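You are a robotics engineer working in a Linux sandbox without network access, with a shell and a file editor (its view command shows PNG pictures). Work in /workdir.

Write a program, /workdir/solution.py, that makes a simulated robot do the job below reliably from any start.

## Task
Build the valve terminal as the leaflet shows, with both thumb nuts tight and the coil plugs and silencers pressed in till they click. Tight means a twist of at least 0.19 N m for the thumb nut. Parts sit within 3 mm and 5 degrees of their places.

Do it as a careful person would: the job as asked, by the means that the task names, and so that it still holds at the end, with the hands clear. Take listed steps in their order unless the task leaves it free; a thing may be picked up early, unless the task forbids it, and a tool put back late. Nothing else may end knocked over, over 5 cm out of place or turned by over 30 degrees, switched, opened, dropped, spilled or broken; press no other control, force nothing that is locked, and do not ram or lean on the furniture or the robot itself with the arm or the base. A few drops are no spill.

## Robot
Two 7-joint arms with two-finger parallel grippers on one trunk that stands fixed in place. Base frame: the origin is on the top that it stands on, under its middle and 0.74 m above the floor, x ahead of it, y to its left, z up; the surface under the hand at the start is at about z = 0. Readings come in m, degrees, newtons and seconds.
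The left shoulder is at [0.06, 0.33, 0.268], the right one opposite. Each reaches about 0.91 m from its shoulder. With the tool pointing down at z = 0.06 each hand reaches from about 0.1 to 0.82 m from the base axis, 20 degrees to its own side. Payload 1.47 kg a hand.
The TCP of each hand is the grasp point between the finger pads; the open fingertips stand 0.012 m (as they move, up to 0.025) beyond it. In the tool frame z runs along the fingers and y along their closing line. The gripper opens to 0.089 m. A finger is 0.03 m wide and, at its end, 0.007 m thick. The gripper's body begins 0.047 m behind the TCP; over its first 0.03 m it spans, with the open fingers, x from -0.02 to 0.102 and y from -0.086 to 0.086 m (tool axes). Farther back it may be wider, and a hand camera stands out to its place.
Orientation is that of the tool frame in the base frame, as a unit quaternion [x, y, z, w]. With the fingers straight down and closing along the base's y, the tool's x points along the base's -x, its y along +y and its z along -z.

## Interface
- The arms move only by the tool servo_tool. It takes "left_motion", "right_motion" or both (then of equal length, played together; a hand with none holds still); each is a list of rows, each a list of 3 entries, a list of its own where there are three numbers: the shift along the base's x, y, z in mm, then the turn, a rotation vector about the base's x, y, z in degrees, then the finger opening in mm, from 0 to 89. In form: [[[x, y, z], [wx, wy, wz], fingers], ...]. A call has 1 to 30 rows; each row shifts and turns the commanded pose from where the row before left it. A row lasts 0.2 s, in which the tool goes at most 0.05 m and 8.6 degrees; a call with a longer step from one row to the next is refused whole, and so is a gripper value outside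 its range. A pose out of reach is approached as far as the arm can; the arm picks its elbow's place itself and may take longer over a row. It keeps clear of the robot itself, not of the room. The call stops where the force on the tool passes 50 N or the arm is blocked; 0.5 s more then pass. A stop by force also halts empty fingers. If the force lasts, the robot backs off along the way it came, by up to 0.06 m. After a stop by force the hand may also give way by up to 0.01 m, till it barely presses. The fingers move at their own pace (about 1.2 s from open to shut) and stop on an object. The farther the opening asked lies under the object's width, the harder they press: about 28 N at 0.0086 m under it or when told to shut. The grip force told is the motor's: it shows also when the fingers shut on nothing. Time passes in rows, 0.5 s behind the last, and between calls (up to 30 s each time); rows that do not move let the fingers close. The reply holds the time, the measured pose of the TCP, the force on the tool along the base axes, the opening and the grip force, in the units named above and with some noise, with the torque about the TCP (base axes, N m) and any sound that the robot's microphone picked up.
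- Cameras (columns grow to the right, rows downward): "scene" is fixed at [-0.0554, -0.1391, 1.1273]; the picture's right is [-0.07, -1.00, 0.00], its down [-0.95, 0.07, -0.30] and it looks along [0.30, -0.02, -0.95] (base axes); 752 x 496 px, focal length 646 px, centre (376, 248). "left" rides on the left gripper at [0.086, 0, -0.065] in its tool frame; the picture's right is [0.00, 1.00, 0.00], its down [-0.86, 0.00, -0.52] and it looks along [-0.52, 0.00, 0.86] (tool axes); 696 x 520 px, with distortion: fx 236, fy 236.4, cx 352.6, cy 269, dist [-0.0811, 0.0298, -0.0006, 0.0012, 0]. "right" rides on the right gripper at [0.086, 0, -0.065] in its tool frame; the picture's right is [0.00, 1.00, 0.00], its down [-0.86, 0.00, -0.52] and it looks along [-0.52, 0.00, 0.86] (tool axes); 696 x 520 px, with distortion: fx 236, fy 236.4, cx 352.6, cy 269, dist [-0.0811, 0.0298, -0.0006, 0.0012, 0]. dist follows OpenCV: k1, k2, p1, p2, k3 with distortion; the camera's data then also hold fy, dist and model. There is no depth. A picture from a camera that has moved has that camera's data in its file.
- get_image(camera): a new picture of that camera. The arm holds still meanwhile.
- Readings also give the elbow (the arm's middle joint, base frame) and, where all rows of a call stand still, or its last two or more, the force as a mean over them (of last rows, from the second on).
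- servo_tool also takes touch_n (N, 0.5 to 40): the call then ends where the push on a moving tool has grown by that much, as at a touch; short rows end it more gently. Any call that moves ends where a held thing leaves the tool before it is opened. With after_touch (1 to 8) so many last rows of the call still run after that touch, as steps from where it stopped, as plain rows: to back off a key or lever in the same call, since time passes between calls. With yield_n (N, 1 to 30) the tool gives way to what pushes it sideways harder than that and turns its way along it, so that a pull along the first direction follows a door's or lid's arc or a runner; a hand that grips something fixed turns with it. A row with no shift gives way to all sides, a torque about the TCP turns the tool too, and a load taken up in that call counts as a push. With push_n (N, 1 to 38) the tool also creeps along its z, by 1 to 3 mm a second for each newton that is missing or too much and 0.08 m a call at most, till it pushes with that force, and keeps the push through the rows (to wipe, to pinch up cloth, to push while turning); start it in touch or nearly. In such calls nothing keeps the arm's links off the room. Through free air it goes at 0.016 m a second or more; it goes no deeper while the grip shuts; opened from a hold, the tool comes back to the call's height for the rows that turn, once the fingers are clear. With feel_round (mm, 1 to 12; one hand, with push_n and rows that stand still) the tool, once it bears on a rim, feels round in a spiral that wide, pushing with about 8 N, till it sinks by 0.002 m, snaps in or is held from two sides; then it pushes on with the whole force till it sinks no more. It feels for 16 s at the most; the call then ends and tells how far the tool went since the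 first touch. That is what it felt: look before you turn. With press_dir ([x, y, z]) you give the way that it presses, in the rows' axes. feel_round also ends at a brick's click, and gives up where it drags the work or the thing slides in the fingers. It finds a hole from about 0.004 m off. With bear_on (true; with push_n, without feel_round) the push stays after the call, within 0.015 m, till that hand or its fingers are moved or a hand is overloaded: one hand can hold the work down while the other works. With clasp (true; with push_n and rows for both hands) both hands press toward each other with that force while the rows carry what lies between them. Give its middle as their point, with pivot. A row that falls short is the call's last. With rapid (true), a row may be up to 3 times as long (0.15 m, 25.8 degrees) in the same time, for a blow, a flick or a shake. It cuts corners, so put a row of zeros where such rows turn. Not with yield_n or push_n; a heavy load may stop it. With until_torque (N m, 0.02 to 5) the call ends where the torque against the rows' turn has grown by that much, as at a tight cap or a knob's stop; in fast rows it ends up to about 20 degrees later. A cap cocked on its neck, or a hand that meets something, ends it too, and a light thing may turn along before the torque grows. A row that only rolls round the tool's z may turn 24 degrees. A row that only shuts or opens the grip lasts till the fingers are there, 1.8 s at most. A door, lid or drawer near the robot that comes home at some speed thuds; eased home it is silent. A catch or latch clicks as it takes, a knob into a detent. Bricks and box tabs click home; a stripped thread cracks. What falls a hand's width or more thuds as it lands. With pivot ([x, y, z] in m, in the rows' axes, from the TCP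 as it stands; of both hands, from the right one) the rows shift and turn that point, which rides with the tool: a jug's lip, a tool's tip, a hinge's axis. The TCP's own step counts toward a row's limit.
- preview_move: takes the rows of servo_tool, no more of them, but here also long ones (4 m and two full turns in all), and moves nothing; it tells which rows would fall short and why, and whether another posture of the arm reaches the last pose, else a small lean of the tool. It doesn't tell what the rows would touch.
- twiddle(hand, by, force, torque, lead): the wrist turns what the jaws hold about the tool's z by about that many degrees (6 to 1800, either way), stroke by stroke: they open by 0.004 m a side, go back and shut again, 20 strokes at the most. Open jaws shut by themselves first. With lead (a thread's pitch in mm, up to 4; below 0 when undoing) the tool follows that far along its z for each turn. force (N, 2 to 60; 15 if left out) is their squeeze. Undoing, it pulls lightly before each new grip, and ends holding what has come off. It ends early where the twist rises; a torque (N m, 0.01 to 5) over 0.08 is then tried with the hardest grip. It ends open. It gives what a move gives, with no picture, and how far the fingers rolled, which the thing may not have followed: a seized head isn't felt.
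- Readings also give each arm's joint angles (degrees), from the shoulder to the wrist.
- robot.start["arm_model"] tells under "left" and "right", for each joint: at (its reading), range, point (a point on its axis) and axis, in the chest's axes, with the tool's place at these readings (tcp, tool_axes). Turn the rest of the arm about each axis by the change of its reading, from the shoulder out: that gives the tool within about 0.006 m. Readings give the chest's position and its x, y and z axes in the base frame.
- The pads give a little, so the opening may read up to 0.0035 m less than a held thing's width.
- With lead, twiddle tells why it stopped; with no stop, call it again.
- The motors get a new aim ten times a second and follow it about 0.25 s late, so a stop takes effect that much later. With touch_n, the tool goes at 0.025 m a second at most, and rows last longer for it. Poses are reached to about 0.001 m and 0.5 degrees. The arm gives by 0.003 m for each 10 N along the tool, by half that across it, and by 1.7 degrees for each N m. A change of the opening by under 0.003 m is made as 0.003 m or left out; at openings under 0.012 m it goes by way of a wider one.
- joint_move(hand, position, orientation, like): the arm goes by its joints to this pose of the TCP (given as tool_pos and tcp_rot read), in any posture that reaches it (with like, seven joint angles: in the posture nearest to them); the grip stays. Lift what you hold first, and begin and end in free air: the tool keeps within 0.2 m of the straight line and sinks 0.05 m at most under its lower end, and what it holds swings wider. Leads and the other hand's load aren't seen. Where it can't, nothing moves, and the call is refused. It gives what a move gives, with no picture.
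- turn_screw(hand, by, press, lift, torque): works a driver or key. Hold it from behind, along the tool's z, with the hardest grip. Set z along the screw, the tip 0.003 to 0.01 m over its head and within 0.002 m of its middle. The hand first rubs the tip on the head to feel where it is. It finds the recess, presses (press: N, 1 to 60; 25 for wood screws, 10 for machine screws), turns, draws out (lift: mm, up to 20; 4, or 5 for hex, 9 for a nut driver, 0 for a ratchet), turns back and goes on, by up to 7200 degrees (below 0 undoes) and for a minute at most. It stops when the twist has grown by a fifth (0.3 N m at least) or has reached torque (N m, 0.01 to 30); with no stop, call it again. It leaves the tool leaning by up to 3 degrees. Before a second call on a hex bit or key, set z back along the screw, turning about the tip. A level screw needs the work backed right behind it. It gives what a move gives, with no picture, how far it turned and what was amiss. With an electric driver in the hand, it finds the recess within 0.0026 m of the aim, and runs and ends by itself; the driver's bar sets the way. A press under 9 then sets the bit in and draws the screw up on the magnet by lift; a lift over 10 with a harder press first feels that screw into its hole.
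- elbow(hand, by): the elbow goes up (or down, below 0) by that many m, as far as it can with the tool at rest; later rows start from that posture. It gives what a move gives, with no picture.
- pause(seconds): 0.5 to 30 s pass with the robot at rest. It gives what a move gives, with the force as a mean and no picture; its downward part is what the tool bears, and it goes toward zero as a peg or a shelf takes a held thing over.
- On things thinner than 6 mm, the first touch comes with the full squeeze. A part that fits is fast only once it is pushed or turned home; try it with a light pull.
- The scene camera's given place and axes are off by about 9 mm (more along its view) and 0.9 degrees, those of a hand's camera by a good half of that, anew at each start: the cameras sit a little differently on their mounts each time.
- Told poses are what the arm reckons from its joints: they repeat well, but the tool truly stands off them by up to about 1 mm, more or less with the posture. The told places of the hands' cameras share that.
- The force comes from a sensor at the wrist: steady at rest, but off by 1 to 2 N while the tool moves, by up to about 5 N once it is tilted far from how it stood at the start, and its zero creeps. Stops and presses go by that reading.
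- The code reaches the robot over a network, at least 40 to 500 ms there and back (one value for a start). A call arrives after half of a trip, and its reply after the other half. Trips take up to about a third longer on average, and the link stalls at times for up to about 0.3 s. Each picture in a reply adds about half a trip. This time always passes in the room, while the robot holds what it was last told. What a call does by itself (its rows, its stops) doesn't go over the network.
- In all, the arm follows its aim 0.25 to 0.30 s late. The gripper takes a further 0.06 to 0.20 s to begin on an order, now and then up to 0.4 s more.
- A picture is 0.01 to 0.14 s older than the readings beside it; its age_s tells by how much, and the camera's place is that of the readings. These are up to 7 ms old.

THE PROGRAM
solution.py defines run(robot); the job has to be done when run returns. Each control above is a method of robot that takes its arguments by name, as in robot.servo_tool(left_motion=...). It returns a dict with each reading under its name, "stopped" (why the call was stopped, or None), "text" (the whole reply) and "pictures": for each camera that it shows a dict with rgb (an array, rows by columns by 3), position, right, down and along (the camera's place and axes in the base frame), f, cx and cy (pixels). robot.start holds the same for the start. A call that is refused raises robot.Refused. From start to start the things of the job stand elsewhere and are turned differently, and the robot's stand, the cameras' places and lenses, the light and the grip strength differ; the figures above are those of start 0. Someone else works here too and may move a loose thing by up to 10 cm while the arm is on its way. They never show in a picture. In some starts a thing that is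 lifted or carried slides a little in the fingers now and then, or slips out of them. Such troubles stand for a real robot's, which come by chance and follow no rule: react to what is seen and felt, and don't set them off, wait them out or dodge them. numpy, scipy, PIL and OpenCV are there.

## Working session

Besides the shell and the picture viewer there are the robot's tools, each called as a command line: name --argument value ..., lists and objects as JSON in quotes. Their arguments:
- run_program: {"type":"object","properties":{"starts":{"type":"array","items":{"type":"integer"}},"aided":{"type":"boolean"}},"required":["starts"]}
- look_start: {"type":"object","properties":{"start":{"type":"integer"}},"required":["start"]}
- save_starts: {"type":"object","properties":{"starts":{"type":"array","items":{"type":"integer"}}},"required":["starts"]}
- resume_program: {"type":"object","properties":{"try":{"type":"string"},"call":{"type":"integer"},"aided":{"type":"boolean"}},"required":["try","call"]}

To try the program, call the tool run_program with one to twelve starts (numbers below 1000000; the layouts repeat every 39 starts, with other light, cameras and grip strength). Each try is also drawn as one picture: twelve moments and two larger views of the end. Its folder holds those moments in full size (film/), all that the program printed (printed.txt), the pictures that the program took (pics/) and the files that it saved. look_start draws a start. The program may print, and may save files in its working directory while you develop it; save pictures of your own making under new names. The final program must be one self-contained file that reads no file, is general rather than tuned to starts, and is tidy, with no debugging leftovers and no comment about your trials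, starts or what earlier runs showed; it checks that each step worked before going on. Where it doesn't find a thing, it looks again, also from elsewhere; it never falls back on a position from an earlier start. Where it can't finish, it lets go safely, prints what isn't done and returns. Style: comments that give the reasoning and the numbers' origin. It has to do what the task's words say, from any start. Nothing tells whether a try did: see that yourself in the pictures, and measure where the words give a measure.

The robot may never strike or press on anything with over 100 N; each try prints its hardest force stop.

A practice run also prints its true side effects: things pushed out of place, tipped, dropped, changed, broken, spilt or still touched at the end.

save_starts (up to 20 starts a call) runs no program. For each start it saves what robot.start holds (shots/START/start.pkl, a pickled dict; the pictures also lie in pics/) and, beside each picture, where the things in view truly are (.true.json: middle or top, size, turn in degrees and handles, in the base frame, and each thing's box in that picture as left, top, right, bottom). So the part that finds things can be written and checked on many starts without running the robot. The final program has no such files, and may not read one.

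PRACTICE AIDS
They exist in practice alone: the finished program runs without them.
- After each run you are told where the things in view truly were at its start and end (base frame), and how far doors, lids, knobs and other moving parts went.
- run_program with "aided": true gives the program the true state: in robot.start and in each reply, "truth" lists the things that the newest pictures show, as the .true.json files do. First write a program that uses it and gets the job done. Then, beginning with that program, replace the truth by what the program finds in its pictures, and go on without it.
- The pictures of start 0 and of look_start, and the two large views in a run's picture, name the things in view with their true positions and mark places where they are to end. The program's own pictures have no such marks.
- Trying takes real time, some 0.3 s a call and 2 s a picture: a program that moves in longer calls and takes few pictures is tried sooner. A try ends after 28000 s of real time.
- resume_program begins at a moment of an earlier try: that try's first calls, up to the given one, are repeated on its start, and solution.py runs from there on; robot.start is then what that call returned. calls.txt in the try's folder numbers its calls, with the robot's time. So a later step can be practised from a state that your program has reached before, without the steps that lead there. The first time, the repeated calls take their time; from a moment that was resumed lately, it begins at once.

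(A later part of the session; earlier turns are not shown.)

```bash
cd /workdir; cat src/60_plans.py src/55_grasps.py
```

```text
# ---------------------------------------------------------------- planning a part's way

# How an arm gets at a part: the part's pose as the grasp takes it, the opening of the fingers,
# the tool's pose in free air from which it comes down, and the arm's posture up there.
Access = namedtuple("Access", "pose opening hover joints cost")
Move = namedtuple("Move", "arm grasp pick place fits")
Drag = namedtuple("Drag", "arm access lift way cost")

AWKWARD = 56.0  # a move that costs more is cramped enough to prefer putting the part down on the way
LIFT = 25.0  # the last stretch down to a part, and the first one up, is plumb
LOW_LIFT = 8.0  # under the trunk's plate there is no room for more
PICK_GAPS, RELEASE_GAPS = (10, 6, 3.5), (3, 2)


class Thing:
    """A part at a pose, with how sharply and how surely it was last seen there.

    One picture tells the pose of a part that lies flat on the table. One that may have fallen is unsure
    till it has been studied from several sides, which counts as sharper than any one picture.
    """

    def __init__(self, kind, pose):
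        self.kind, self.pose = kind, pose
        self.fitted, self.height = False, 0.0  # whether it is on its place, and how high over its seat
        self.sharpness, self.trust, self.inspected, self.unsure = 0.0, 0.0, False, False

    @property
    def studied(self):
        return self.sharpness == np.inf

    def gap_to(self, pose):
        """How far the part's middle is shifted (mm), and the part turned (degrees), from a pose or one that looks like it."""
        to_middle = shift(*self.kind.shape.middle)
        step = difference(pose @ to_middle, self.kind.twin_near(self.pose, pose) @ to_middle)
        return length(step[:3]), length(step[3:])

    @property
    def middle(self):
        return apply(self.pose, self.kind.shape.middle)

    @property
    def solids(self):
        return [(self.pose, solid) for solid in self.kind.shape.solids]


class Bench:
    """What is known to stand on the table, and the ways to move a part among it."""

    def __init__(self, rig):
        self.rig, self.things = rig, []
        self.manifold = None
        self.fixtures = []  # posed solids besides the manifold: the leaflet, the wall and the side tables
        self.body = [(np.eye(4), solid) for solid in TRUNK + [solid for arm in rig.arms for solid in arm.chain.column]]
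        self.barred = []  # arms with tool poses that turned out not to work

    def solids(self, without=None):
        posed = self.fixtures + [solid for thing in self.things if thing is not without for solid in thing.solids]
        return posed + [(self.manifold, solid) for solid in MANIFOLD.solids if self.manifold is not None]

    def loose(self, kind):
        return [thing for thing in self.things if thing.kind is kind and not thing.fitted]

    def missing(self, kind):
        return sum(thing.kind is kind for thing in self.things) < kind.count

    def space(self, arm, without=None, parked=False, extra=()):
        other = self.rig.other(arm)
        return Space(arm, other, other.parking if parked else other.joints, self.solids(without) + list(extra))

    def send(self, arm, joints, opening=None):
        """Takes an arm to a posture, with the other one out of its way."""
        other = self.rig.other(arm)
        if not other.parked:
            other.travel(other.parking, self.space(other))
        if opening is not None and abs(opening - arm.asked) > 0.5:
            arm.grip(opening)
        arm.travel(joints, self.space(arm))

    @contextlib.contextmanager
    def barring(self, arm, tool):
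        """After a setback in this block, the arm is not sent to this pose of the tool again."""
        try:
            yield
        except Setback:
            self.barred.append((arm.side, tool))
            raise

    def access(self, arm, space, kind, grasp, poses, gaps, tries=3, lift=LIFT):
        """The cheapest way for an arm to get a grasp on to a part in one of some poses, or None.

        The gaps are what the fingers may stand open on each side of the part, the wider ones preferred.
        With no kind of part given, the poses are the tool's own.
        """
        tools, options = poses @ grasp.tool, []
        usable, doubt = space.for_hand(tools, hand_spheres(grasp.width)) > 0.4, np.zeros(len(tools))
        for side, tool in self.barred:
            if side == arm.side:  # where an arm has failed once, the other one has the better chance
                apart = difference(np.broadcast_to(tool, tools.shape), tools)
                usable &= length(apart) > 20
                doubt += 15 * (length(apart[:, :3]) < 40)
        rows = np.flatnonzero(usable)
        for gap in gaps:
            if len(rows):
                spheres = hand_spheres(grasp.width + 2 * gap)
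                way = np.array([raised(tools[rows], min(height, lift)) for height in (0, 6, 14, LIFT)])
                room = space.for_hand(way, spheres, -np.inf).min(0)
                cost = doubt[rows] + 2 * (gaps[0] - gap) + 3 * np.maximum(0, 7 - room)
                cost += np.maximum(0, 22 - space.body.clearance(carry(way, spheres)).min(0))
                options += [(c, row, grasp.width + 2 * gap) for c, row, r in zip(cost, rows, room) if r > 0.4]
                rows = rows[room < 7]
        # Worth trying first are the poses that lean the hand towards its shoulder and keep its roll joint free.
        outward = unit((tools[:, :3, 3] - arm.chain.shoulder) * (1, 1, 0))
        awkward = -10 * (outward * tools[:, :3, 2]).sum(1) + 20 * np.maximum(0, -(outward * tools[:, :3, 0]).sum(1) - 0.75)
        load, found = carry(inverse(grasp.tool), kind.spheres if kind else NO_LOAD), []
        for cost, row, opening in sorted(options, key=lambda option: option[0] + awkward[option[1]])[:tries]:
            above, part = raised(tools[row], lift), Thing(kind, poses[row]).solids if kind else ()
            hover = next(space.ways_up(above, hand_spheres(opening), load, part), None)
            if posture := hover is not None and arm.reach([hover, above, tools[row]], space):
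                found.append(Access(poses[row], opening, hover, posture.joints, cost + posture.cost))
        return min(found, key=lambda access: access.cost, default=None)

    def cost_at(self, thing, goal):
        """What it costs at least to have a hand at a part's goal with it: infinite where neither hand gets there."""
        ways = [self.access(arm, self.space(arm, thing, parked=True), thing.kind, grasp, goal @ thing.kind.twins, RELEASE_GAPS)
                for arm in self.rig.arms for grasp in thing.kind.fitting]
        return min((way.cost for way in ways if way), default=np.inf)

    def plan(self, thing, goal, put_downs=(0, 1, 2, 3)):
        """The first move of a part's way to its goal, on which it is put down as seldom as may be, of the numbers given."""
        kind, given = thing.kind, max(0, self.cost_at(thing, goal) - AWKWARD / 2)  # no put-down makes a cramped goal any easier
        if given == np.inf:
            return None
        spaces = {arm: self.space(arm, thing, parked=True) for arm in self.rig.arms}
        # A part's way leads from stop to stop: "here", "goal", or a rest on an open spot of the table.
        stops = self.stops(thing)
        poses = {"here": thing.pose, "goal": goal, **stops}

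        @functools.cache
        def access(arm, index, stop):
            gaps = RELEASE_GAPS if stop == "goal" else PICK_GAPS
            return self.access(arm, spaces[arm], kind, kind.grasps[index], poses[stop] @ kind.twins, gaps)

        def move(arm, index, start, end):
            if access(arm, index, start) and access(arm, index, end):
                return Move(arm, kind.grasps[index], access(arm, index, start), access(arm, index, end), end == "goal")
            return None

        @functools.cache
        def onward(start, count, limit):
            """The first move of a way with so many put-downs, on which only the first pick may cost more than the limit."""
            if not count:
                moves = [move(arm, index, start, "goal") for arm in spaces for index in range(len(kind.fitting))]
                return min((each for each in moves if each and move_cost(each) < limit + given), key=move_cost, default=None)
            useful = kind.holds & (kind.turns_needed < count)[:, None]
            picks = [(kind.grasps[index].cost + pick.cost, arm, index) for arm in spaces for index in np.flatnonzero(useful.any(0))
                     if (pick := access(arm, index, start)) and (start == "here" or pick.cost < limit / 2)]
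            for _, arm, index in sorted(picks, key=lambda pick: pick[0])[:4]:
                for end in stops:
                    first = useful[end[0], index] and move(arm, index, start, end)
                    if first and first.place.cost + swing(first) < limit / 2 and onward(end, count - 1, limit):
                        return first
            return None

        direct = onward("here", 0, np.inf) if 0 in put_downs else None
        if direct:
            staged = move_cost(direct) > AWKWARD + given and 1 in put_downs and onward("here", 1, AWKWARD)
            return staged if staged and move_cost(staged) + AWKWARD / 2 + given < move_cost(direct) else direct
        ways = (onward("here", count, limit) for count in put_downs if count for limit in (AWKWARD, 2 * AWKWARD))
        return next(filter(None, ways), None)

    def plan_drag(self, thing):
        """For a part that no grasp gets at, a way to slide it into the open with the shut fingertips on its top; or None."""
        lengthwise = max((thing.pose[:3, :3] * thing.kind.shape.bounds.half).T * (1, 1, 0), key=length)
        over, own = thing.middle + 100 * Z + np.outer((0, -0.4, 0.4), lengthwise), Obstacles(thing.solids)
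        tops = [eye - (depth - 1) * Z for eye in over if np.isfinite(depth := own.cast(eye, -Z[None])[0][0])]
        ways = np.array([apply(turn(22.5 * k * Z), far * unit(lengthwise)) for far in (20, 40, 70, 100) for k in range(16)])
        slides = np.array([[shift(*(share * way)) for share in np.linspace(0, 1, 9)] for way in ways])
        # A part lies in the open when the fingers have 30 mm round it and the hand, 95 mm higher up, has 120.
        posed, spheres = self.solids(thing) + self.body, carry(slides @ thing.pose, thing.kind.spheres)
        room = Obstacles(posed).clearance(spheres, 30)
        openness = 2 * room + Obstacles(posed + [(self.manifold, SKYLINE)]).clearance(spheres + (0, 0, 95, 0), 120)
        on_table = (np.abs(apply(inverse(self.manifold), thing.middle + ways) - TABLE.centre) < TABLE.half - 30)[:, :2].all(1)
        unhindered = (room >= np.minimum(room[:, :1] - 0.3, 4)).all(1)
        gain = on_table * unhindered * (openness[:, -1] - openness[:, 0] - 0.1 * length(ways))
        # A round part rolls out from under fingertips that move, or lean, across its axis.
        rolling = np.cross(thing.pose[:3, 2], Z) * (thing.kind in (THUMB, MUFFLER))
        drags = []
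        for (lean, lift), arm in itertools.product(((0, LIFT), (25, LIFT), (45, LIFT), (60, LOW_LIFT)), self.rig.arms):
            space = self.space(arm, parked=True)
            tools = np.array([shift(*top) @ touch for top in tops for touch in touches(lean)])
            tools = tools[np.abs(unit(tools[:, :2, 2]) @ rolling[:2]) < 0.8]
            if not (access := self.access(arm, space, None, Grasp(np.eye(4), 0, 0), tools, (0,), tries=30, lift=lift)):
                continue
            # Pulled towards the hand, a part stays within this arm's reach.
            worth = (gain > 3) * (gain - 0.5 * ways @ access.pose[:3, 2]) * np.maximum(0.15, 1 - 2 * np.abs(unit(ways) @ rolling))
            for k in np.argsort(-worth)[:12]:
                path = slides[k] @ access.pose
                passable = gain[k] > 3 and self.space(arm, thing, parked=True).for_hand(path, hand_spheres(0)).min() > 0.4
                if passable and arm.reach([access.hover, access.pose, path[-1]], space):
                    # Flat on the part, the fingertips hold it far better than with an edge.
                    drags.append(Drag(arm, access, lift, ways[k], access.cost + 0.6 * lean - 0.5 * worth[k]))
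                    break
        return min(drags, key=lambda drag: drag.cost, default=None)

    def hemmed_in(self, thing, later):
        """Whether a hand would have no easy way to a part if these posed solids stood there as well."""
        kind, spaces = thing.kind, [(arm, self.space(arm, thing, parked=True, extra=later)) for arm in self.rig.arms]
        ways = (self.access(arm, space, kind, grasp, thing.pose @ kind.twins, PICK_GAPS)
                for grasp in kind.grasps for arm, space in spaces)
        return not any(access and access.cost < AWKWARD / 2 for access in ways)

    def lodgings(self, thing, move):
        """A few ways to put down a held part that cannot go where it was to: on open spots, lastly where it was taken from."""
        space, stops = self.space(move.arm, parked=True), self.stops(thing)
        ways = (self.access(move.arm, space, thing.kind, move.grasp, stops[stop] @ thing.kind.twins, PICK_GAPS)
                for stop in sorted(stops, key=lambda stop: thing.kind.turns_needed[stop[0]]))
        return itertools.chain(itertools.islice((way for way in ways if way and way.cost < AWKWARD / 2), 2), [move.pick])

    def stops(self, thing):
        """A part's poses on open spots of the table, by its rest, the spot and its heading."""
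        return {(order, tuple(spot), yaw): shift(*spot) @ turn((heading(self.manifold) + yaw) * Z) @ rest
                for spot in self.free_spots(thing) for yaw in (0, 180, 45, 225, 90, 270, 135, 315)
                for order, rest in enumerate(thing.kind.rests)}

    def free_spots(self, thing, count=5):
        """Open places on the table to put a part down, at an easy reach and not far from where it is."""
        grid = apply(self.manifold, np.array(list(itertools.product(range(-440, 441, 20), range(-260, 121, 20), [0]))))
        radius = length(thing.kind.shape.bounds.half[:2])
        probes = np.column_stack([grid + 10 * Z, np.full(len(grid), radius)])[:, None]
        room = Obstacles(self.solids(thing) + self.body).clearance(probes, 90)
        reaches = np.array([length((grid - arm.chain.shoulder)[:, :2]) for arm in self.rig.arms])
        cost = 0.1 * length(grid - thing.middle) - room + 0.4 * np.maximum(0, np.abs(reaches - 480) - 110).sum(0)
        cost[(room < 15) | (length(grid - thing.middle) < 30)] = np.inf
        spots = []
        while len(spots) < count and np.isfinite(cost.min()):
            spots.append(grid[cost.argmin()])
            cost[length(grid - spots[-1]) < 90] = np.inf
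        return spots


def swing(move):
    """The cost of the change of posture in a move; a large one cannot be made with the hand kept low."""
    return np.interp(length(move.pick.joints - move.place.joints), (0, 140, 400), (0, 3, 45))


def move_cost(move):
    return move.grasp.cost + move.pick.cost + move.place.cost + swing(move)
# ---------------------------------------------------------------- how the parts can be held and how they lie

Grasp = namedtuple("Grasp", "tool width cost")  # the tool's pose in the part's frame
TIP_GAP = 1.8  # left between a fingertip and what the part rests on


def pinch(tip, way, closing, width, costs=(0, 0)):
    """The two grasps whose fingertips point this way and end at tip: the camera may be on either side."""
    way = unit(np.asarray(way, float))
    return [Grasp(frame(np.cross(y, way), y, way, tip - way * tip_reach(width)), width, cost)
            for y, cost in zip((closing, -closing), costs)]


def slanted(corner, slant, width, cost):
    """A grasp for a part that lies on its -y side and is to stand up, the fingers slant degrees from upright at first.

    The fingertips' lowest corner then is at this (y, z) of the part. The camera has to be on the upper side.
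    """
    sine, cosine = np.sin(np.radians(slant)), np.cos(np.radians(slant))
    tip = np.r_[0, corner] + FINGER_HALF * np.array([0, sine, -cosine])
    return [grasp for grasp in pinch(tip, (0, -cosine, -sine), X, width, (cost, cost)) if grasp.tool[1, 0] > 0]


def all_round(solid, closing_axes, gap=TIP_GAP):
    """Grasps of a solid from sixteen sides; the slanting ones can turn it from one face on to the next."""
    grasps = []
    for k, angle in itertools.product(closing_axes, np.radians(np.add.outer((0, 90, 180, 270), (0, 30, 45, 60)).flat)):
        i, j = np.eye(3)[[(k + 1) % 3, (k + 2) % 3]]
        way, across = np.cos(angle) * i + np.sin(angle) * j, np.cos(angle) * j - np.sin(angle) * i
        # The fingertips' corners stay short of the faces that they point at.
        deepest = np.minimum(solid.half - gap - FINGER_HALF * np.abs(across), 8)
        tip = solid.centre + np.sign(way) * (np.abs(way) > 0.1) * deepest
        grasps += pinch(tip, way, np.eye(3)[k], 2 * solid.half[k], [10 + 8 * abs(np.sin(2 * angle)) + solid.half[k] / 4] * 2)
    return grasps


def astride_bar(x, lean):
    """The grasps across the clamp bar at x, with the fingers leaning along it."""
    sine, cosine = np.sin(np.radians(lean)), np.cos(np.radians(lean))
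    return pinch((x, 0, TIP_GAP + FINGER_HALF * abs(sine)), (sine, 0, -cosine), Y, 14, [10 + abs(x) / 4 + abs(lean) / 2] * 2)


def touches(lean):
    """Tool poses that set the shut fingertips on the origin: upright with their middle or an end, or leaning with an edge."""
    ways = [(0 * X, x, 0) for x in (0, -10, 10)] if not lean else [
        (lean * X, 0, 7), (-lean * X, 0, -7), (lean * Y, -FINGER_HALF, 0), (-lean * Y, FINGER_HALF, 0)]
    return [turn(yaw * Z) @ DOWN @ turn(tilt) @ shift(-x, -y, -tip_reach(0)) for yaw in range(0, 360, 15) for tilt, x, y in ways]


class Kind:
    """A sort of part: its shape, how many there are, the turns that leave it alike, the ways it can lie, and its grasps."""

    def __init__(self, shape, count, turns, rests, fitting, turning):
        self.shape, self.name, self.count = shape, shape.name, count
        self.fitting, self.grasps = fitting, fitting + turning
        self.twins = np.array([shift(*shape.middle) @ turn(vector) @ shift(*-shape.middle) for vector in turns])
        self.spheres = np.vstack([spheres_in(solid, 7) for solid in shape.solids if solid.half.min() > 1])
        # Each rest has the part's body over the origin; the first is how it is laid out.
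        body = max(shape.solids, key=lambda solid: solid.half.prod())
        tipped = [turn(vector) @ shift(*-body.centre) for vector in rests]
        self.rests = [raised(pose, -apply(pose, shape.edge_points)[:, 2].min()) for pose in tipped]

    def twin_near(self, pose, other):
        """Of the poses that look like this one, the one turned most like the other."""
        poses = pose @ self.twins
        return poses[(poses[:, :3, :3] * other[:3, :3]).sum((1, 2)).argmax()]

    def holds(self):
        """For each rest and each grasp, whether the hand keeps off the table."""
        lying = np.array(self.rests)[:, None] @ self.twins
        placed = [carry(lying @ grasp.tool, hand_spheres(grasp.width)) for grasp in self.grasps]
        return np.column_stack([(spheres[..., 2] - spheres[..., 3]).min(-1).max(-1) > 0.4 for spheres in placed])

    def turns_needed(self):
        """For each rest, how often a part has to be put down on another side before it can be fitted."""
        needed = np.where(self.holds[:, :len(self.fitting)].any(1), 0, 9)
        for _ in self.rests:
            needed = np.minimum(needed, np.where(self.holds @ self.holds.T, needed + 1, 9).min(1))
        return needed


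def valve_kind(shape):
    # Between fitted neighbours the gap is 14 wide: the fingers' thin ends go between the bodies, ahead of the coils.
    fitting = pinch((0, -11, 16), -Z, X, 22, (12, 0))
    # In a narrow place the hand may only have room higher up, with the fingers on the coil.
    body, coil = (all_round(solid, (0, 1)) for solid in shape.solids[:2])
    turning = body + [grasp._replace(cost=grasp.cost + 25) for grasp in coil if grasp.tool[2, 2] < -0.4]
    return Kind(shape, 2, [0 * Z], [0 * Z, 90 * Y, -90 * Y, -90 * X, 90 * X, 143 * X], fitting, turning)


QUARTERS = [90 * k * Z for k in range(4)]
ROUND = [15 * k * Z for k in range(24)]
WHITE, BLUE = valve_kind(WHITE_VALVE), valve_kind(BLUE_VALVE)
BLANK = Kind(BLOCK, 1, [0 * Z, 180 * Z], [0 * Z, 90 * Y, 90 * X, 180 * X], pinch((0, -11, 16), -Z, X, 22, (12, 0)),
             all_round(BLOCK.solids[0], (0, 1)))
# Behind the fitted bar only station 4 has no coil, so that is where a finger has room.
CLAMP = Kind(BAR, 1, [0 * Z, 180 * Z], [0 * Z], pinch((STATIONS[3], 0, TIP_GAP), -Z, Y, 14, (6, 0)),
             [grasp for x in (-90, -60, -20, 0, 20, 60, 90) for lean in (0, -25, 25, -50, 50) for grasp in astride_bar(x, lean)])
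# A nut can also lie tilted, on the rims of its hub and its knurl. The pads meet it only along a line, so they go deep.
THUMB = Kind(NUT, 2, ROUND, [0 * Z, 90 * X, 180 * X, 38 * X], pinch((0, 0, 3), -Z, Y, 24.6)[:1],
             all_round(NUT.bounds, (0,), gap=0.8) + pinch((0, -9, 8.5), -Y, Z, 17, (25, 25)))
# Where a lying plug or silencer has no room at its sides, it can be taken by its ends.
COIL_PLUG = Kind(PLUG, 4, QUARTERS, [90 * X, 0 * Z, 180 * X],
                 slanted((TIP_GAP - 9, 17), 55, 18, 0) + slanted((TIP_GAP - 9, 21), 45, 18, 3) + pinch((0, 0, 6), -Z, X, 18)[:1],
                 all_round(PLUG.solids[0], (0,)) + pinch((0, TIP_GAP - 9, 13.5), -Y, Z, 27, (25, 25)))
MUFFLER = Kind(SILENCER, 2, ROUND, [93 * X, 180 * X],
               slanted((TIP_GAP - 7.7, 33), 55, 15.4, 0) + slanted((TIP_GAP - 7.7, 37), 45, 15.4, 3),
               all_round(rod(0, 0, 7.7, (20.4, 49.5)), (0,)) + pinch((0, -5, 24.8), -Y, Z, 49.5, (25, 25)))
STAND = Kind(HOLDER, 1, [0 * Z, 180 * Z], [0 * Z], [], [])
KINDS = [WHITE, BLUE, BLANK, CLAMP, THUMB, COIL_PLUG, MUFFLER, STAND]
```

```bash
cd /workdir; cat src/80_handling.py; cat src/00_head.py
```

```text
# ---------------------------------------------------------------- picking up and putting down

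class Hold:
    """A part between an arm's fingers, with its pose in the tool's frame."""

    def __init__(self, thing, move):
        self.thing, self.move, self.arm, self.shape = thing, move, move.arm, thing.kind.shape
        # Closing, the fingers centre the part and square it up; along their faces it stays as it lay.
        to_middle = shift(*self.shape.middle)
        planned = inverse(move.grasp.tool) @ to_middle
        step = difference(planned, inverse(self.arm.tool) @ thing.pose @ to_middle) * (1, 0, 1, 0, 1, 0)
        self.pose = moved(planned, step) @ inverse(to_middle)

    @property
    def lost(self):
        return self.arm.opening < self.move.grasp.width - 4.5  # the pads give by up to 3.5

    def measure(self, view):
        """Finds the part in the fingers, where it may have slid downward and outward, and gives its edges' support."""
        cover, slide = Obstacles(view.hand(0)), unit(view.tool[:3, 2] - Z)
        axes = frame(np.cross(view.tool[:3, 1], slide), view.tool[:3, 1], slide, 0 * Z)
        # The camera lies in the plane that a part can swivel in, so only the long bar shows a swivel.
        swivels = (0, -4, 4) if self.thing.kind is CLAMP else (0,)
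        # Sideways it may seem as far off as the arm stands off its told pose.
        guesses = [shift(*(slid * slide)) @ view.tool @ shift(y=aside) @ turn(angle * Y) @ self.pose
                   for slid in (0, 2, 4.5) for angle in swivels for aside in (0, -1.2, 1.2)]
        fits = [best_fit(view, self.shape, some, cover, stiffness((0.05, 0.5, 0.5, 0.1, 0.05 + max(swivels), 0.1), axes))
                for some in (guesses[:3], guesses)]
        pose, backing = fits[int(fits[1][1] > fits[0][1] + 0.1)]
        if self.thing.kind is CLAMP:  # how far along it the fingers are shows only at the hole and the end under the camera
            hole = min((np.array([x, 0, 10]) for x, _ in STUDS), key=lambda hole: length(apply(pose, hole) - view.eye))
            guesses = [pose @ shift(along) for along in sorted(np.linspace(-6, 6, 9), key=abs)]
            better, share = best_fit(view, BAR.around(hole, 14), guesses, cover, stiffness((2, 0.3, 0.01, 0.01, 0.01, 0.01), pose))
            if share > 0.88 and view.shows(view.pixels(apply(pose, hole)), 20):  # the long edges alone make two thirds
                pose = better
        self.pose = inverse(view.tool) @ pose
        self.arm.load = carry(self.pose, self.thing.kind.spheres)
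        return backing


class Hands:
    """Takes parts from the table and puts them back on it."""

    def __init__(self, lookout):
        self.lookout, self.bench = lookout, lookout.bench
        self.hold = None

    def look_again(self, arm, thing):
        """Finds a part anew in this arm's picture, and gives it as it now lies; it has to be about where it was."""
        view = arm.look()
        if thing.studied and self.lookout.confirm(view, thing):
            return thing
        thing.sharpness = 0
        self.lookout.observe(view)
        near = [other for other in self.bench.loose(thing.kind) if length(other.middle - thing.middle) < 20]
        if not near:
            raise Setback(f"the {thing.kind.name} is no longer there")
        return min(near, key=lambda other: length(other.middle - thing.middle))

    def approach(self, arm, access, tool):
        """Takes an empty hand over a pose of the tool."""
        with self.bench.barring(arm, tool):
            self.bench.send(arm, access.joints, access.opening)

    def pick(self, thing, move):
        """Takes a part and lifts it into free air."""
        bench, arm, kind, grasp = self.bench, move.arm, thing.kind, move.grasp
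        self.approach(arm, move.pick, move.pick.pose @ grasp.tool)
        thing = self.look_again(arm, thing)
        pose = kind.twin_near(thing.pose, move.pick.pose)
        access = bench.access(arm, bench.space(arm, thing), kind, grasp, pose[None], PICK_GAPS)
        if access is None or thing.gap_to(move.pick.pose)[1] > 20:
            raise Setback(f"the {kind.name} lies otherwise than it seemed")
        move, tool = move._replace(pick=access), pose @ grasp.tool
        if access.opening != move.pick.opening or abs(arm.asked - access.opening) > 0.5:
            arm.grip(access.opening)
        thing.sharpness, thing.unsure = 0, True  # should this fail, the part is to be read anew and studied
        with bench.barring(arm, tool):
            arm.go(access.hover)
            arm.go(raised(tool, LIFT), touch_n=8)
            arm.go(tool, pace=5, touch_n=8, rest=1)

        # Someone may have moved it meanwhile; if not, this closest look tells best how it will sit in the fingers.
        thing.pose = pose
        if not self.lookout.confirm(arm.look(), thing):
            raise Setback(f"the {kind.name} is not between the fingers")
        arm.grip(0)
        if abs(arm.opening - grasp.width + 1.5) > 3:
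            arm.grip(access.opening)
            raise Setback(f"the fingers did not close on the {kind.name} as they should")
        bench.things.remove(thing)
        self.hold = Hold(thing, move)
        arm.load = carry(self.hold.pose, kind.spheres)
        arm.go(raised(tool, LIFT), pace=12)
        arm.go(access.hover, pace=15)

    def carry_to(self, access):
        hold = self.hold
        try:
            self.bench.send(hold.arm, access.joints)
        except Setback:
            if not hold.lost:
                self.bench.barred.append((hold.arm.side, access.pose @ hold.move.grasp.tool))
            raise

    def let_go(self, opening):
        """Opens the fingers, and gives the part as it stays behind."""
        hold, self.hold = self.hold, None
        thing, hold.arm.load = Thing(hold.thing.kind, hold.arm.tool @ hold.pose), NO_LOAD
        self.bench.things.append(thing)
        hold.arm.grip(opening)
        return thing

    def set_down(self, access):
        """Puts the held part on the table, by touch."""
        hold, arm = self.hold, self.hold.arm
        self.carry_to(access)
        hold.measure(arm.look())
        # However the part sits in the fingers now, the hand keeps its planned tilt and only stops higher or lower.
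        tool = access.pose @ hold.move.grasp.tool
        planned, held = (apply(pose, hold.shape.edge_points)[:, 2].min() for pose in (access.pose, tool @ hold.pose))
        tool = raised(tool, max(planned - held, -1))
        arm.go(raised(tool, LIFT), touch_n=8)
        if not arm.servo(raised(tool, 6), pace=5, touch_n=5):  # a part that has swivelled far touches sooner
            arm.servo(raised(tool, -3), pace=1.5, touch_n=3)
        if hold.lost:
            raise Setback(f"the {hold.thing.kind.name} slipped")
        thing = self.let_go(access.opening)
        if (flat := laid_flat(thing.kind, thing.pose)) is not None:  # let go, it settles
            thing.pose = flat
        self.lookout.upset.add(thing.kind)
        self.withdraw(arm)
        self.lookout.observe(arm.look())

    def drag(self, thing, drag):
        """Slides a part over the table, pressing on it with the shut fingertips, whose pads grip better than the table does."""
        arm, was = drag.arm, thing.middle
        self.approach(arm, drag.access, drag.access.pose)
        thing = self.look_again(arm, thing)
        if length(thing.middle - was) > 4:
            raise Setback(f"the {thing.kind.name} lies otherwise than it seemed")
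        tool = shift(*(thing.middle - was)) @ drag.access.pose
        with self.bench.barring(arm, tool):
            arm.go(raised(tool, drag.lift), touch_n=8)
            arm.go(raised(tool, 5), pace=5, touch_n=8)
        push, stretches = max(1, arm.force[2] + 5), round(length(drag.way) / 10)
        arm.servo(raised(tool, -8), pace=1.5, touch_n=3)
        level = arm.tool[2, 3]
        arm.servo(rest=2, push_n=push, press_dir=[0, 0, -1])
        for _ in range(stretches):
            stopped = arm.servo(shift(*drag.way / stretches) @ arm.aim, pace=3, touch_n=15, push_n=push, press_dir=[0, 0, -1])
            if stopped or abs(arm.tool[2, 3] - level) > 4:  # the part tumbles, or the fingertips have left it
                break
        thing.pose, thing.sharpness = shift(*((arm.tool - tool)[:3, 3] * (1, 1, 0))) @ thing.pose, 0
        self.lookout.upset.add(thing.kind)
        self.withdraw(arm)
        self.lookout.observe(arm.look())

    def withdraw(self, arm):
        """Takes a hand up into free air. Close to its own body the robot may refuse the plumb way, but not a slanting one."""
        space, hand = self.bench.space(arm), hand_spheres(arm.opening)
        if space.for_hand(arm.tool[None], np.vstack([hand, arm.load]), FLOOR - MARGIN)[0] <= MARGIN:
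            overhung = space.body.clearance(carry(raised(arm.aim, LIFT), hand)) < 0
            arm.servo(raised(arm.aim, LOW_LIFT if overhung else LIFT), pace=12, touch_n=15)
            for hover in itertools.chain(space.ways_up(arm.aim, hand, arm.load), [raised(arm.aim, 70)]):
                if not arm.servo(hover, touch_n=10):
                    break

    def recover(self):
        """After a setback: puts down what is still held, frees the hands, and looks at where it happened."""
        hold = self.hold
        if hold and not hold.lost:
            self.withdraw(hold.arm)
            for access in self.bench.lodgings(hold.thing, hold.move):
                with contextlib.suppress(Setback):
                    self.set_down(access)
                if not self.hold or hold.lost:
                    break
                self.withdraw(hold.arm)
            else:  # no way anywhere: down to whatever lies below, so that nothing falls
                hold.arm.servo(raised(hold.arm.aim, -hold.arm.aim[2, 3]), pace=3, touch_n=4)
                self.let_go(hold.arm.opening + 6).unsure = True
        if self.hold:
            self.lookout.miss(hold.thing.kind, np.minimum(hold.arm.tool[:3, 3], (np.inf, np.inf, 60)))
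            self.hold, hold.arm.load = None, NO_LOAD
        for arm in self.bench.rig.arms:
            if not arm.parked:
                self.withdraw(arm)
                self.lookout.observe(arm.look())
"""Builds the valve terminal of the leaflet with two arms and their hand cameras.

Lengths are millimetres, angles degrees, forces newtons; a pose is a 4 x 4 matrix.
"""
import contextlib
import copy
import functools
import itertools
from collections import Counter, namedtuple

import cv2
import numpy as np
from scipy.ndimage import uniform_filter
from scipy.optimize import least_squares
from scipy.spatial.transform import Rotation

X, Y, Z = np.eye(3)


class Setback(Exception):
    """A step did not work out; the caller may look again and try anew."""


# ---------------------------------------------------------------- poses

def shift(x=0.0, y=0.0, z=0.0):
    pose = np.eye(4)
    pose[:3, 3] = x, y, z
    return pose


def turn(vector):
    """The rotation about a vector by as many degrees as it is long."""
    pose = np.eye(4)
    pose[:3, :3] = cv2.Rodrigues(np.radians(np.asarray(vector, float)))[0]
    return pose


def frame(x, y, z, origin):
    """The pose with these axes, made exactly square."""
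    u, _, v = np.linalg.svd(np.column_stack([x, y, z]))
    pose = shift(*origin)
    pose[:3, :3] = u @ v
    return pose


def inverse(pose):
    back = np.eye(4)
    back[:3, :3] = pose[:3, :3].T
    back[:3, 3] = -pose[:3, 3] @ pose[:3, :3]
    return back


def apply(pose, points):
    """Points (n x 3) moved by one pose, or by each of a stack of poses."""
    points = np.asarray(points, float)
    if points.ndim == 1:
        return pose[..., :3, :3] @ points + pose[..., :3, 3]
    return points @ np.swapaxes(pose[..., :3, :3], -1, -2) + pose[..., None, :3, 3]


def difference(start, end):
    """The shift and the rotation vector, in base axes, from one pose to another."""
    spin = Rotation.from_matrix(end[..., :3, :3] @ np.swapaxes(start[..., :3, :3], -1, -2))
    return np.concatenate([end[..., :3, 3] - start[..., :3, 3], spin.as_rotvec(degrees=True)], -1)


def moved(pose, step):
    """The pose after a step as difference() gives it."""
    result = turn(step[3:]) @ pose
    result[:3, 3] = pose[:3, 3] + step[:3]
    return result


def raised(pose, height):
    return shift(z=height) @ pose


def length(vectors):
    return np.linalg.norm(vectors, axis=-1)


def unit(vectors):
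    return vectors / np.maximum(length(vectors), 1e-9)[..., None]


def heading(pose):
    """The angle of a pose's x axis about the vertical."""
    return np.degrees(np.arctan2(pose[1, 0], pose[0, 0]))
```

```bash
cd /workdir; cat src/90_job.py
```

```text
# ---------------------------------------------------------------- the job

# A step of the leaflet: its part's place on the manifold, and three heights over that: from which the part slides on to it,
# at which it comes to rest (a nut on the thread's start, a push fit on its catch), and under which it is safe to let go.
Step = namedtuple("Step", "name kind place depth rest safe")
BAR_FOOT, NUT_FOOT = DECK + 30, DECK + 40
# A valve that has swivelled by 4 degrees in the fingers stays 2 mm high till it is let go.
STEPS = [Step(f"{kind.name} in station {number}", kind, shift(STATIONS[number - 1], 0, DECK), 6, 0, 3.3)
         for number, kind in ((1, WHITE), (2, BLUE), (3, WHITE), (5, BLUE), (4, BLANK))]
STEPS += [Step("clamp bar", CLAMP, shift(0, STUDS[0][1], BAR_FOOT), STUD_TOP - BAR_FOOT + 1, 0, 3.5)]
STEPS += [Step(f"{side} thumb nut", THUMB, shift(x, y, NUT_FOOT), STUD_TOP - NUT_FOOT, 6, 8.8)
          for side, (x, y) in zip(("left", "right"), STUDS)]
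STEPS += [Step(f"coil plug in station {number}", COIL_PLUG, shift(STATIONS[number - 1], COIL_Y, DECK + COIL_TOP), 7.5, 4, 5.9)
          for number in (1, 2, 3, 5)]
STEPS += [Step(f"{side} silencer", MUFFLER, shift(x, y, PORT_TOP - STEM), STEM, 1.5, 8.5)
          for side, (x, y) in zip(("left", "right"), PORTS)]

PUSH_FITS = (COIL_PLUG, MUFFLER)
NUTS = [step for step in STEPS if step.kind is THUMB]
Task = namedtuple("Task", "name action step")

PITCH = 1.0  # of the M6 studs
TIGHT = 0.26  # N m: the 0.19 that the task asks for, and a third more for the wrist's reading


@functools.lru_cache(maxsize=2)
def terminal(names):
    """The manifold with the parts of these steps on it, as one shape."""
    parts = [solid._replace(centre=solid.centre + step.place[:3, 3]) for step in STEPS if step.name in names
             for solid in step.kind.shape.solids]
    return Shape("terminal", MANIFOLD.solids + parts, spacing=1.5)


class Job:
    """Goes through the leaflet's steps, and checks each."""

    def __init__(self, robot):
        self.rig = Rig(robot)
        self.bench = Bench(self.rig)
        self.lookout = Lookout(self.bench)
        self.hands = Hands(self.lookout)
        self.fitted = {}  # the things in place, by their steps' names
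        self.tasks = []
        for step in STEPS:
            self.tasks.append(Task(f"fitting the {step.name}", self.install, step))
            if step.kind in PUSH_FITS:
                self.tasks.append(Task(f"pressing in the {step.name}", self.press_home, step))
            if step.kind is THUMB:
                self.tasks.append(Task(f"running down the {step.name}", self.run_down, step))
            if step is NUTS[-1]:  # a nut tightened alone would lever the bar's other end up, so they take turns
                self.tasks += [Task(f"{verb} the {nut.name}", self.tighten, nut)
                               for verb, nut in zip(("tightening", "tightening", "retightening"), (step, *NUTS))]
        self.done = set()  # the tasks' names
        self.setbacks = Counter()

    def left(self):
        return [task for task in self.tasks if task.name not in self.done]

    def build(self):
        self.lookout.begin()
        self.lookout.survey()
        for _ in range(8):
            if self.attempt(Task("making room", self.make_room, None)):
                break
        tries = Counter()
        while self.left():
            task = self.left()[0]
            tries[task.name] += 1
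            if tries[task.name] > 30 or max(self.setbacks.values(), default=0) > 6:
                raise Setback(f"{task.name} does not succeed")
            if self.attempt(task):
                self.done.add(task.name)

    def attempt(self, task):
        """Has one go at a task, and clears up if that fails; tells whether the task is done."""
        try:
            return task.action(task.step)
        except Setback as setback:
            print(f"{task.name}: {setback}")
            self.setbacks[task.name, str(setback)] += 1
            self.hands.recover()
            return False

    def finish(self):
        """Lets go and takes both hands well away."""
        if self.bench.manifold is not None:
            self.hands.recover()
            for arm in self.rig.arms:
                with contextlib.suppress(Setback):  # an arm that finds no way stays where it is, in free air
                    arm.travel(arm.parking, self.bench.space(arm))

    # ------------------------------------------------ getting a part to its place

    def make_room(self, _):
        """Moves one part that the growing terminal would hem in into the open; tells whether there was none."""
        bench, last = self.bench, {step.kind: index for index, step in enumerate(STEPS)}
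        for thing in [thing for thing in bench.things if thing.kind in last]:
            later = [(bench.manifold @ step.place, solid) for step in STEPS[:last[thing.kind]] for solid in step.kind.shape.solids]
            near = Obstacles([(bench.manifold, SKYLINE)]).clearance(carry(thing.pose, thing.kind.spheres), 100) < 100
            if near and later and bench.hemmed_in(thing, later):
                if self.lookout.inspect(thing):
                    return False
                if self.shift(thing, bench.plan(thing, bench.manifold @ STEPS[last[thing.kind]].place, put_downs=(1,))):
                    return False
        return True

    def shift(self, thing, move):
        """Puts a part down elsewhere by a move, or drags it if there is none; tells whether there was a way."""
        if move:
            self.hands.pick(thing, move)
            self.hands.set_down(move.place)
        elif move := self.bench.plan_drag(thing):
            self.hands.drag(thing, move)
        return bool(move)

    def install(self, step):
        """Makes one move towards a step; tells whether its part is in place now."""
        goal = self.bench.manifold @ step.place
        things = sorted(self.lookout.find(step.kind), key=lambda thing: length(thing.middle - goal[:3, 3]))
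        for thing in things:
            if thing.unsure:
                self.lookout.inspect(thing)
                return False
            step_off = difference(goal, step.kind.twin_near(thing.pose, goal))
            # A part that was lost from sight may stand on its place after all; till it is made fast, it may lean there.
            if length(step_off[:2]) < 2.5 and -2.5 < step_off[2] < step.safe and length(step_off[3:5]) < (12 if step.rest else 3):
                return self.adopt(step, thing, step_off[2])
        # One that has fallen may lie in the others' way, and so goes first.
        fallen = [thing for thing in things if thing.studied]
        for thing, move in itertools.chain(self.choices(fallen, goal), self.choices(things, goal)):
            if self.lookout.inspect(thing):
                return False
            if move and move.fits:
                self.hands.pick(thing, move)
                return self.insert(step)
            if self.shift(thing, move):
                return False
        self.bench.barred.clear()
        for thing in things:  # it may lie otherwise than it seemed
            thing.unsure = True
        raise Setback(f"there is no way to get the {step.kind.name} to its place")

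    def choices(self, things, goal):
        """Parts with their first moves towards a goal: easy ones, then ones by way of the table, then with no move at all."""
        easy = [(thing, move) for thing in things if (move := self.bench.plan(thing, goal, (0,))) and move_cost(move) < AWKWARD]
        yield from sorted(easy, key=lambda choice: move_cost(choice[1]))
        yield from ((thing, move) for thing in things if (move := self.bench.plan(thing, goal)))
        yield from ((thing, None) for thing in things if self.bench.cost_at(thing, goal) < np.inf)

    def adopt(self, step, thing, height):
        """Books a part as standing on its place, this high over its seat."""
        thing.pose, thing.fitted, thing.height = self.bench.manifold @ step.place, True, max(height, 0)
        self.fitted[step.name] = thing
        return True

    def manifold_in(self, view, step, extra=()):
        """The manifold's pose as this picture shows it round a step's place, which cancels the errors of arm and camera."""
        shape = terminal(frozenset(self.fitted) - {step.name}).around(step.place[:3, 3], 100 + step.kind.shape.bounds.half[0])
        loose = [solid for thing in self.bench.things if not thing.fitted for solid in thing.solids]
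        cover = Obstacles(view.hand(1.5) + loose + list(extra))
        prior = stiffness((0.8, 0.8, 0.5, 0.15, 0.15, 0.15))
        return fit_pose(shape, self.bench.manifold, [(view, cover)], prior, (5, 4, 3, 2, 1.5, 1.5))

    def aim(self, step):
        """The tool's pose that puts the held part in its place, from one picture that shows both."""
        hold, arm = self.hands.hold, self.hands.hold.arm
        view = arm.look()
        if hold.lost or hold.measure(view) < 0.3:
            raise Setback(f"the {step.kind.name} does not sit well in the fingers")
        manifold = self.manifold_in(view, step, [(view.tool @ hold.pose, solid) for solid in hold.shape.solids])
        tool = manifold @ inverse(self.bench.manifold) @ hold.move.place.pose @ inverse(hold.pose)
        # The planned pose has room; one that makes up for a slide may not.
        way = np.array([raised(tool, height) for height in (0, 8, 16, 30)])
        if (self.bench.space(arm).for_hand(way, hand_spheres(hold.move.grasp.width)).min() < -1
                or length(difference(tool, hold.move.place.pose @ hold.move.grasp.tool)[3:]) > 20):
            raise Setback(f"the {step.kind.name} has slid too far in the fingers")
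        return tool

    def insert(self, step):
        """Takes the held part to its place and makes it fast there."""
        hands, hold, arm = self.hands, self.hands.hold, self.hands.hold.arm
        self.rig.heard = ""
        hands.carry_to(hold.move.place)
        tool = self.aim(step)
        arm.go(raised(tool, max(LIFT, step.depth + 12)), touch_n=8)
        for _ in range(3):
            arm.go(raised(tool, step.depth + 8), touch_n=8, rest=1)
            tool = self.aim(step)
            arm.go(raised(tool, step.depth + 3), touch_n=8, rest=1)
            if self.seat(step, arm, tool):
                break
            if hold.lost:
                raise Setback(f"the {step.kind.name} slipped")
            arm.servo(raised(arm.aim, step.depth + 8 + tool[2, 3] - arm.aim[2, 3]), pace=8)
        else:
            raise Setback(f"the {step.kind.name} does not go in")
        thing = hands.let_go(hold.move.place.opening)
        self.adopt(step, thing, arm.tool[2, 3] - tool[2, 3])
        if step.kind is THUMB:  # at once, since it only balances on the stud's tip
            self.spin(step, arm, tool)
        hands.withdraw(arm)
        if step.kind not in PUSH_FITS and abs(self.locate(step, arm)) > step.safe:  # a push fit is checked as it is pressed
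            self.lose(step)
        return True

    def seat(self, step, arm, tool):
        """Lowers the part by touch and feels for its way in if it stands on a rim; tells whether it came to rest."""
        unloaded = arm.force
        arm.servo(raised(arm.aim, -step.depth - 8), pace=2, touch_n=5)
        if arm.tool[2, 3] - tool[2, 3] > step.rest + 1.5 and not self.hands.hold.lost:
            arm.servo(rest=3, push_n=8, feel_round=3, press_dir=[0, 0, -1])
            arm.relax(unloaded)
        off = (arm.tool - tool)[:3, 3]
        return "snap" in self.rig.heard or (not self.hands.hold.lost and length(off[:2]) < 7 and -3 < off[2] < step.safe)

    def locate(self, step, arm):
        """Looks for a part that was let go on its place; gives how high it stands above its seat."""
        view, thing = arm.look(), self.fitted[step.name]
        place = self.manifold_in(view, step) @ step.place
        guesses = [raised(place, height) for height in np.arange(0, step.depth + 2, 3)]
        for prior in stiffness((0.3, 0.3, 3, 0.5, 0.5, 0.5)), ON_PLACE:  # the less play it is given sideways, the truer its height
            pose, backing = best_fit(view, step.kind.shape, guesses, self.lookout.cover(view, thing, 1), prior)
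            if backing > 0.45:
                thing.height = pose[2, 3] - place[2, 3]
                return thing.height
        self.lose(step)

    def lose(self, step):
        """Takes back a step whose part is not where it should be, so that the place is studied."""
        thing = self.fitted.pop(step.name)
        self.done -= {task.name for task in self.tasks if task.step is step}
        thing.pose, thing.fitted, thing.sharpness, thing.unsure = raised(thing.pose, thing.height), False, np.inf, True
        self.lookout.miss(step.kind, thing.middle)
        raise Setback(f"the {step.kind.name} is not seen on its place")

    # ------------------------------------------------ the nuts

    def twiddle(self, arm, degrees, **options):
        reply = self.rig.call("twiddle", hand=arm.side, by=degrees, force=15, lead=PITCH * np.sign(degrees), **options)
        arm.aim, arm.asked = arm.tool, arm.opening
        return reply

    def grip_nut(self, arm, tool, height):
        """Brings the open fingers round a nut, however the wrist is rolled."""
        arm.go(shift(*(tool[:3, 3] + height * Z - arm.aim[:3, 3])) @ arm.aim, pace=5, touch_n=8, rest=1)

    def spin(self, step, arm, tool):
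        """Turns a nut down its stud till it is just clear of the bar."""
        for _ in range(6):
            height = self.locate(step, arm)
            if height < 0.9:
                return
            self.grip_nut(arm, tool, height)
            if self.twiddle(arm, max(90, 360 * min(height - 0.3, 4) / PITCH))["stopped"] and height < 5:
                return

    def come_over(self, step, grasps, gap):
        """Brings a hand plumb over a part on its place; gives the arm and the tool's pose for one of these grasps."""
        bench, thing = self.bench, self.fitted[step.name]
        spaces = {arm: bench.space(arm, thing, parked=True) for arm in self.rig.arms}
        options = [(access.cost + grasp.cost + 20 * arm.parked, arm, grasp, access) for arm in spaces for grasp in grasps
                   if (access := bench.access(arm, spaces[arm], step.kind, grasp, thing.pose[None], (gap,)))]
        if not options:
            bench.barred.clear()
            raise Setback("neither hand gets at it")
        _, arm, grasp, access = min(options, key=lambda option: option[0])
        self.hands.approach(arm, access, access.pose @ grasp.tool)
        tool = self.manifold_in(arm.look(), step, thing.solids) @ step.place @ grasp.tool
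        with self.bench.barring(arm, tool):
            arm.go(raised(tool, LIFT), touch_n=8)
        return arm, tool

    def come_to_nut(self, step):
        return self.come_over(step, [THUMB.fitting[0]._replace(tool=twin @ THUMB.fitting[0].tool) for twin in THUMB.twins[::3]], 6)

    def run_down(self, step):
        """Spins a nut down that was found again half way."""
        if self.fitted[step.name].height > 1.5:
            arm, tool = self.come_to_nut(step)
            self.grip_nut(arm, tool, self.fitted[step.name].height)
            self.spin(step, arm, tool)
            self.hands.withdraw(arm)
            if self.locate(step, arm) > 2.5:
                raise Setback("it does not go down its stud")
        return True

    def tighten(self, step):
        arm, tool = self.come_to_nut(step)
        stalls = 0
        for _ in range(5):
            self.grip_nut(arm, tool, 1)
            reply = self.twiddle(arm, 720, torque=TIGHT)
            # It is tight once a fresh grip meets the whole torque at once, or a second grip meets it too.
            if "rose to the torque" in (reply["stopped"] or ""):
                stalls += 1 + (reply["fingers rolled"] < 45)
            if stalls > 1:
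                self.hands.withdraw(arm)
                return True
        raise Setback("it does not get tight")

    # ------------------------------------------------ the push fits

    def press_home(self, step):
        """Presses a plug or silencer in with the shut fingertips, which unlike a grip leave it free to line itself up."""
        top = 2 * step.kind.shape.middle
        arm, tool = self.come_over(step, pinch(top, -Z, X, 0) + pinch(top, -Z, Y, 0), 0)
        for force in (22, 26, 31, 36):  # push fits take up to 30 N
            # The fingertips have to meet its top between these heights.
            if arm.servo(raised(tool, step.safe + 3), pace=3, touch_n=6) or not arm.servo(raised(tool, -7), pace=2, touch_n=3):
                self.lose(step)
            arm.servo(rest=8, push_n=force, press_dir=[0, 0, -1], yield_n=2)
            home = "snap" in self.rig.heard  # a click as the push eases off is worth one more push
            arm.servo(rest=8, push_n=2, press_dir=[0, 0, -1])
            if home:
                break
        height = arm.tool[2, 3] - tool[2, 3]
        self.hands.withdraw(arm)
        if height < (2.5 if "snap" in self.rig.heard else 1.5):
            return True
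        # It has jammed askew; a squeeze from either side sets it upright.
        for closing in X, Y:
            arm, tool = self.come_over(step, pinch(top - 14 * Z, -Z, closing, step.kind.fitting[0].width), 3)
            arm.go(raised(tool, height), pace=5, touch_n=8, rest=1)
            opening = arm.asked
            arm.grip(0)
            arm.grip(opening)
            self.hands.withdraw(arm)
        raise Setback(f"it stays {height:.1f} mm high")


def run(robot):
    job = Job(robot)
    try:
        job.build()
    except Setback as setback:
        print(f"Stopped: {setback}. Not done: {', '.join(task.name for task in job.left())}.")
    job.finish()
```

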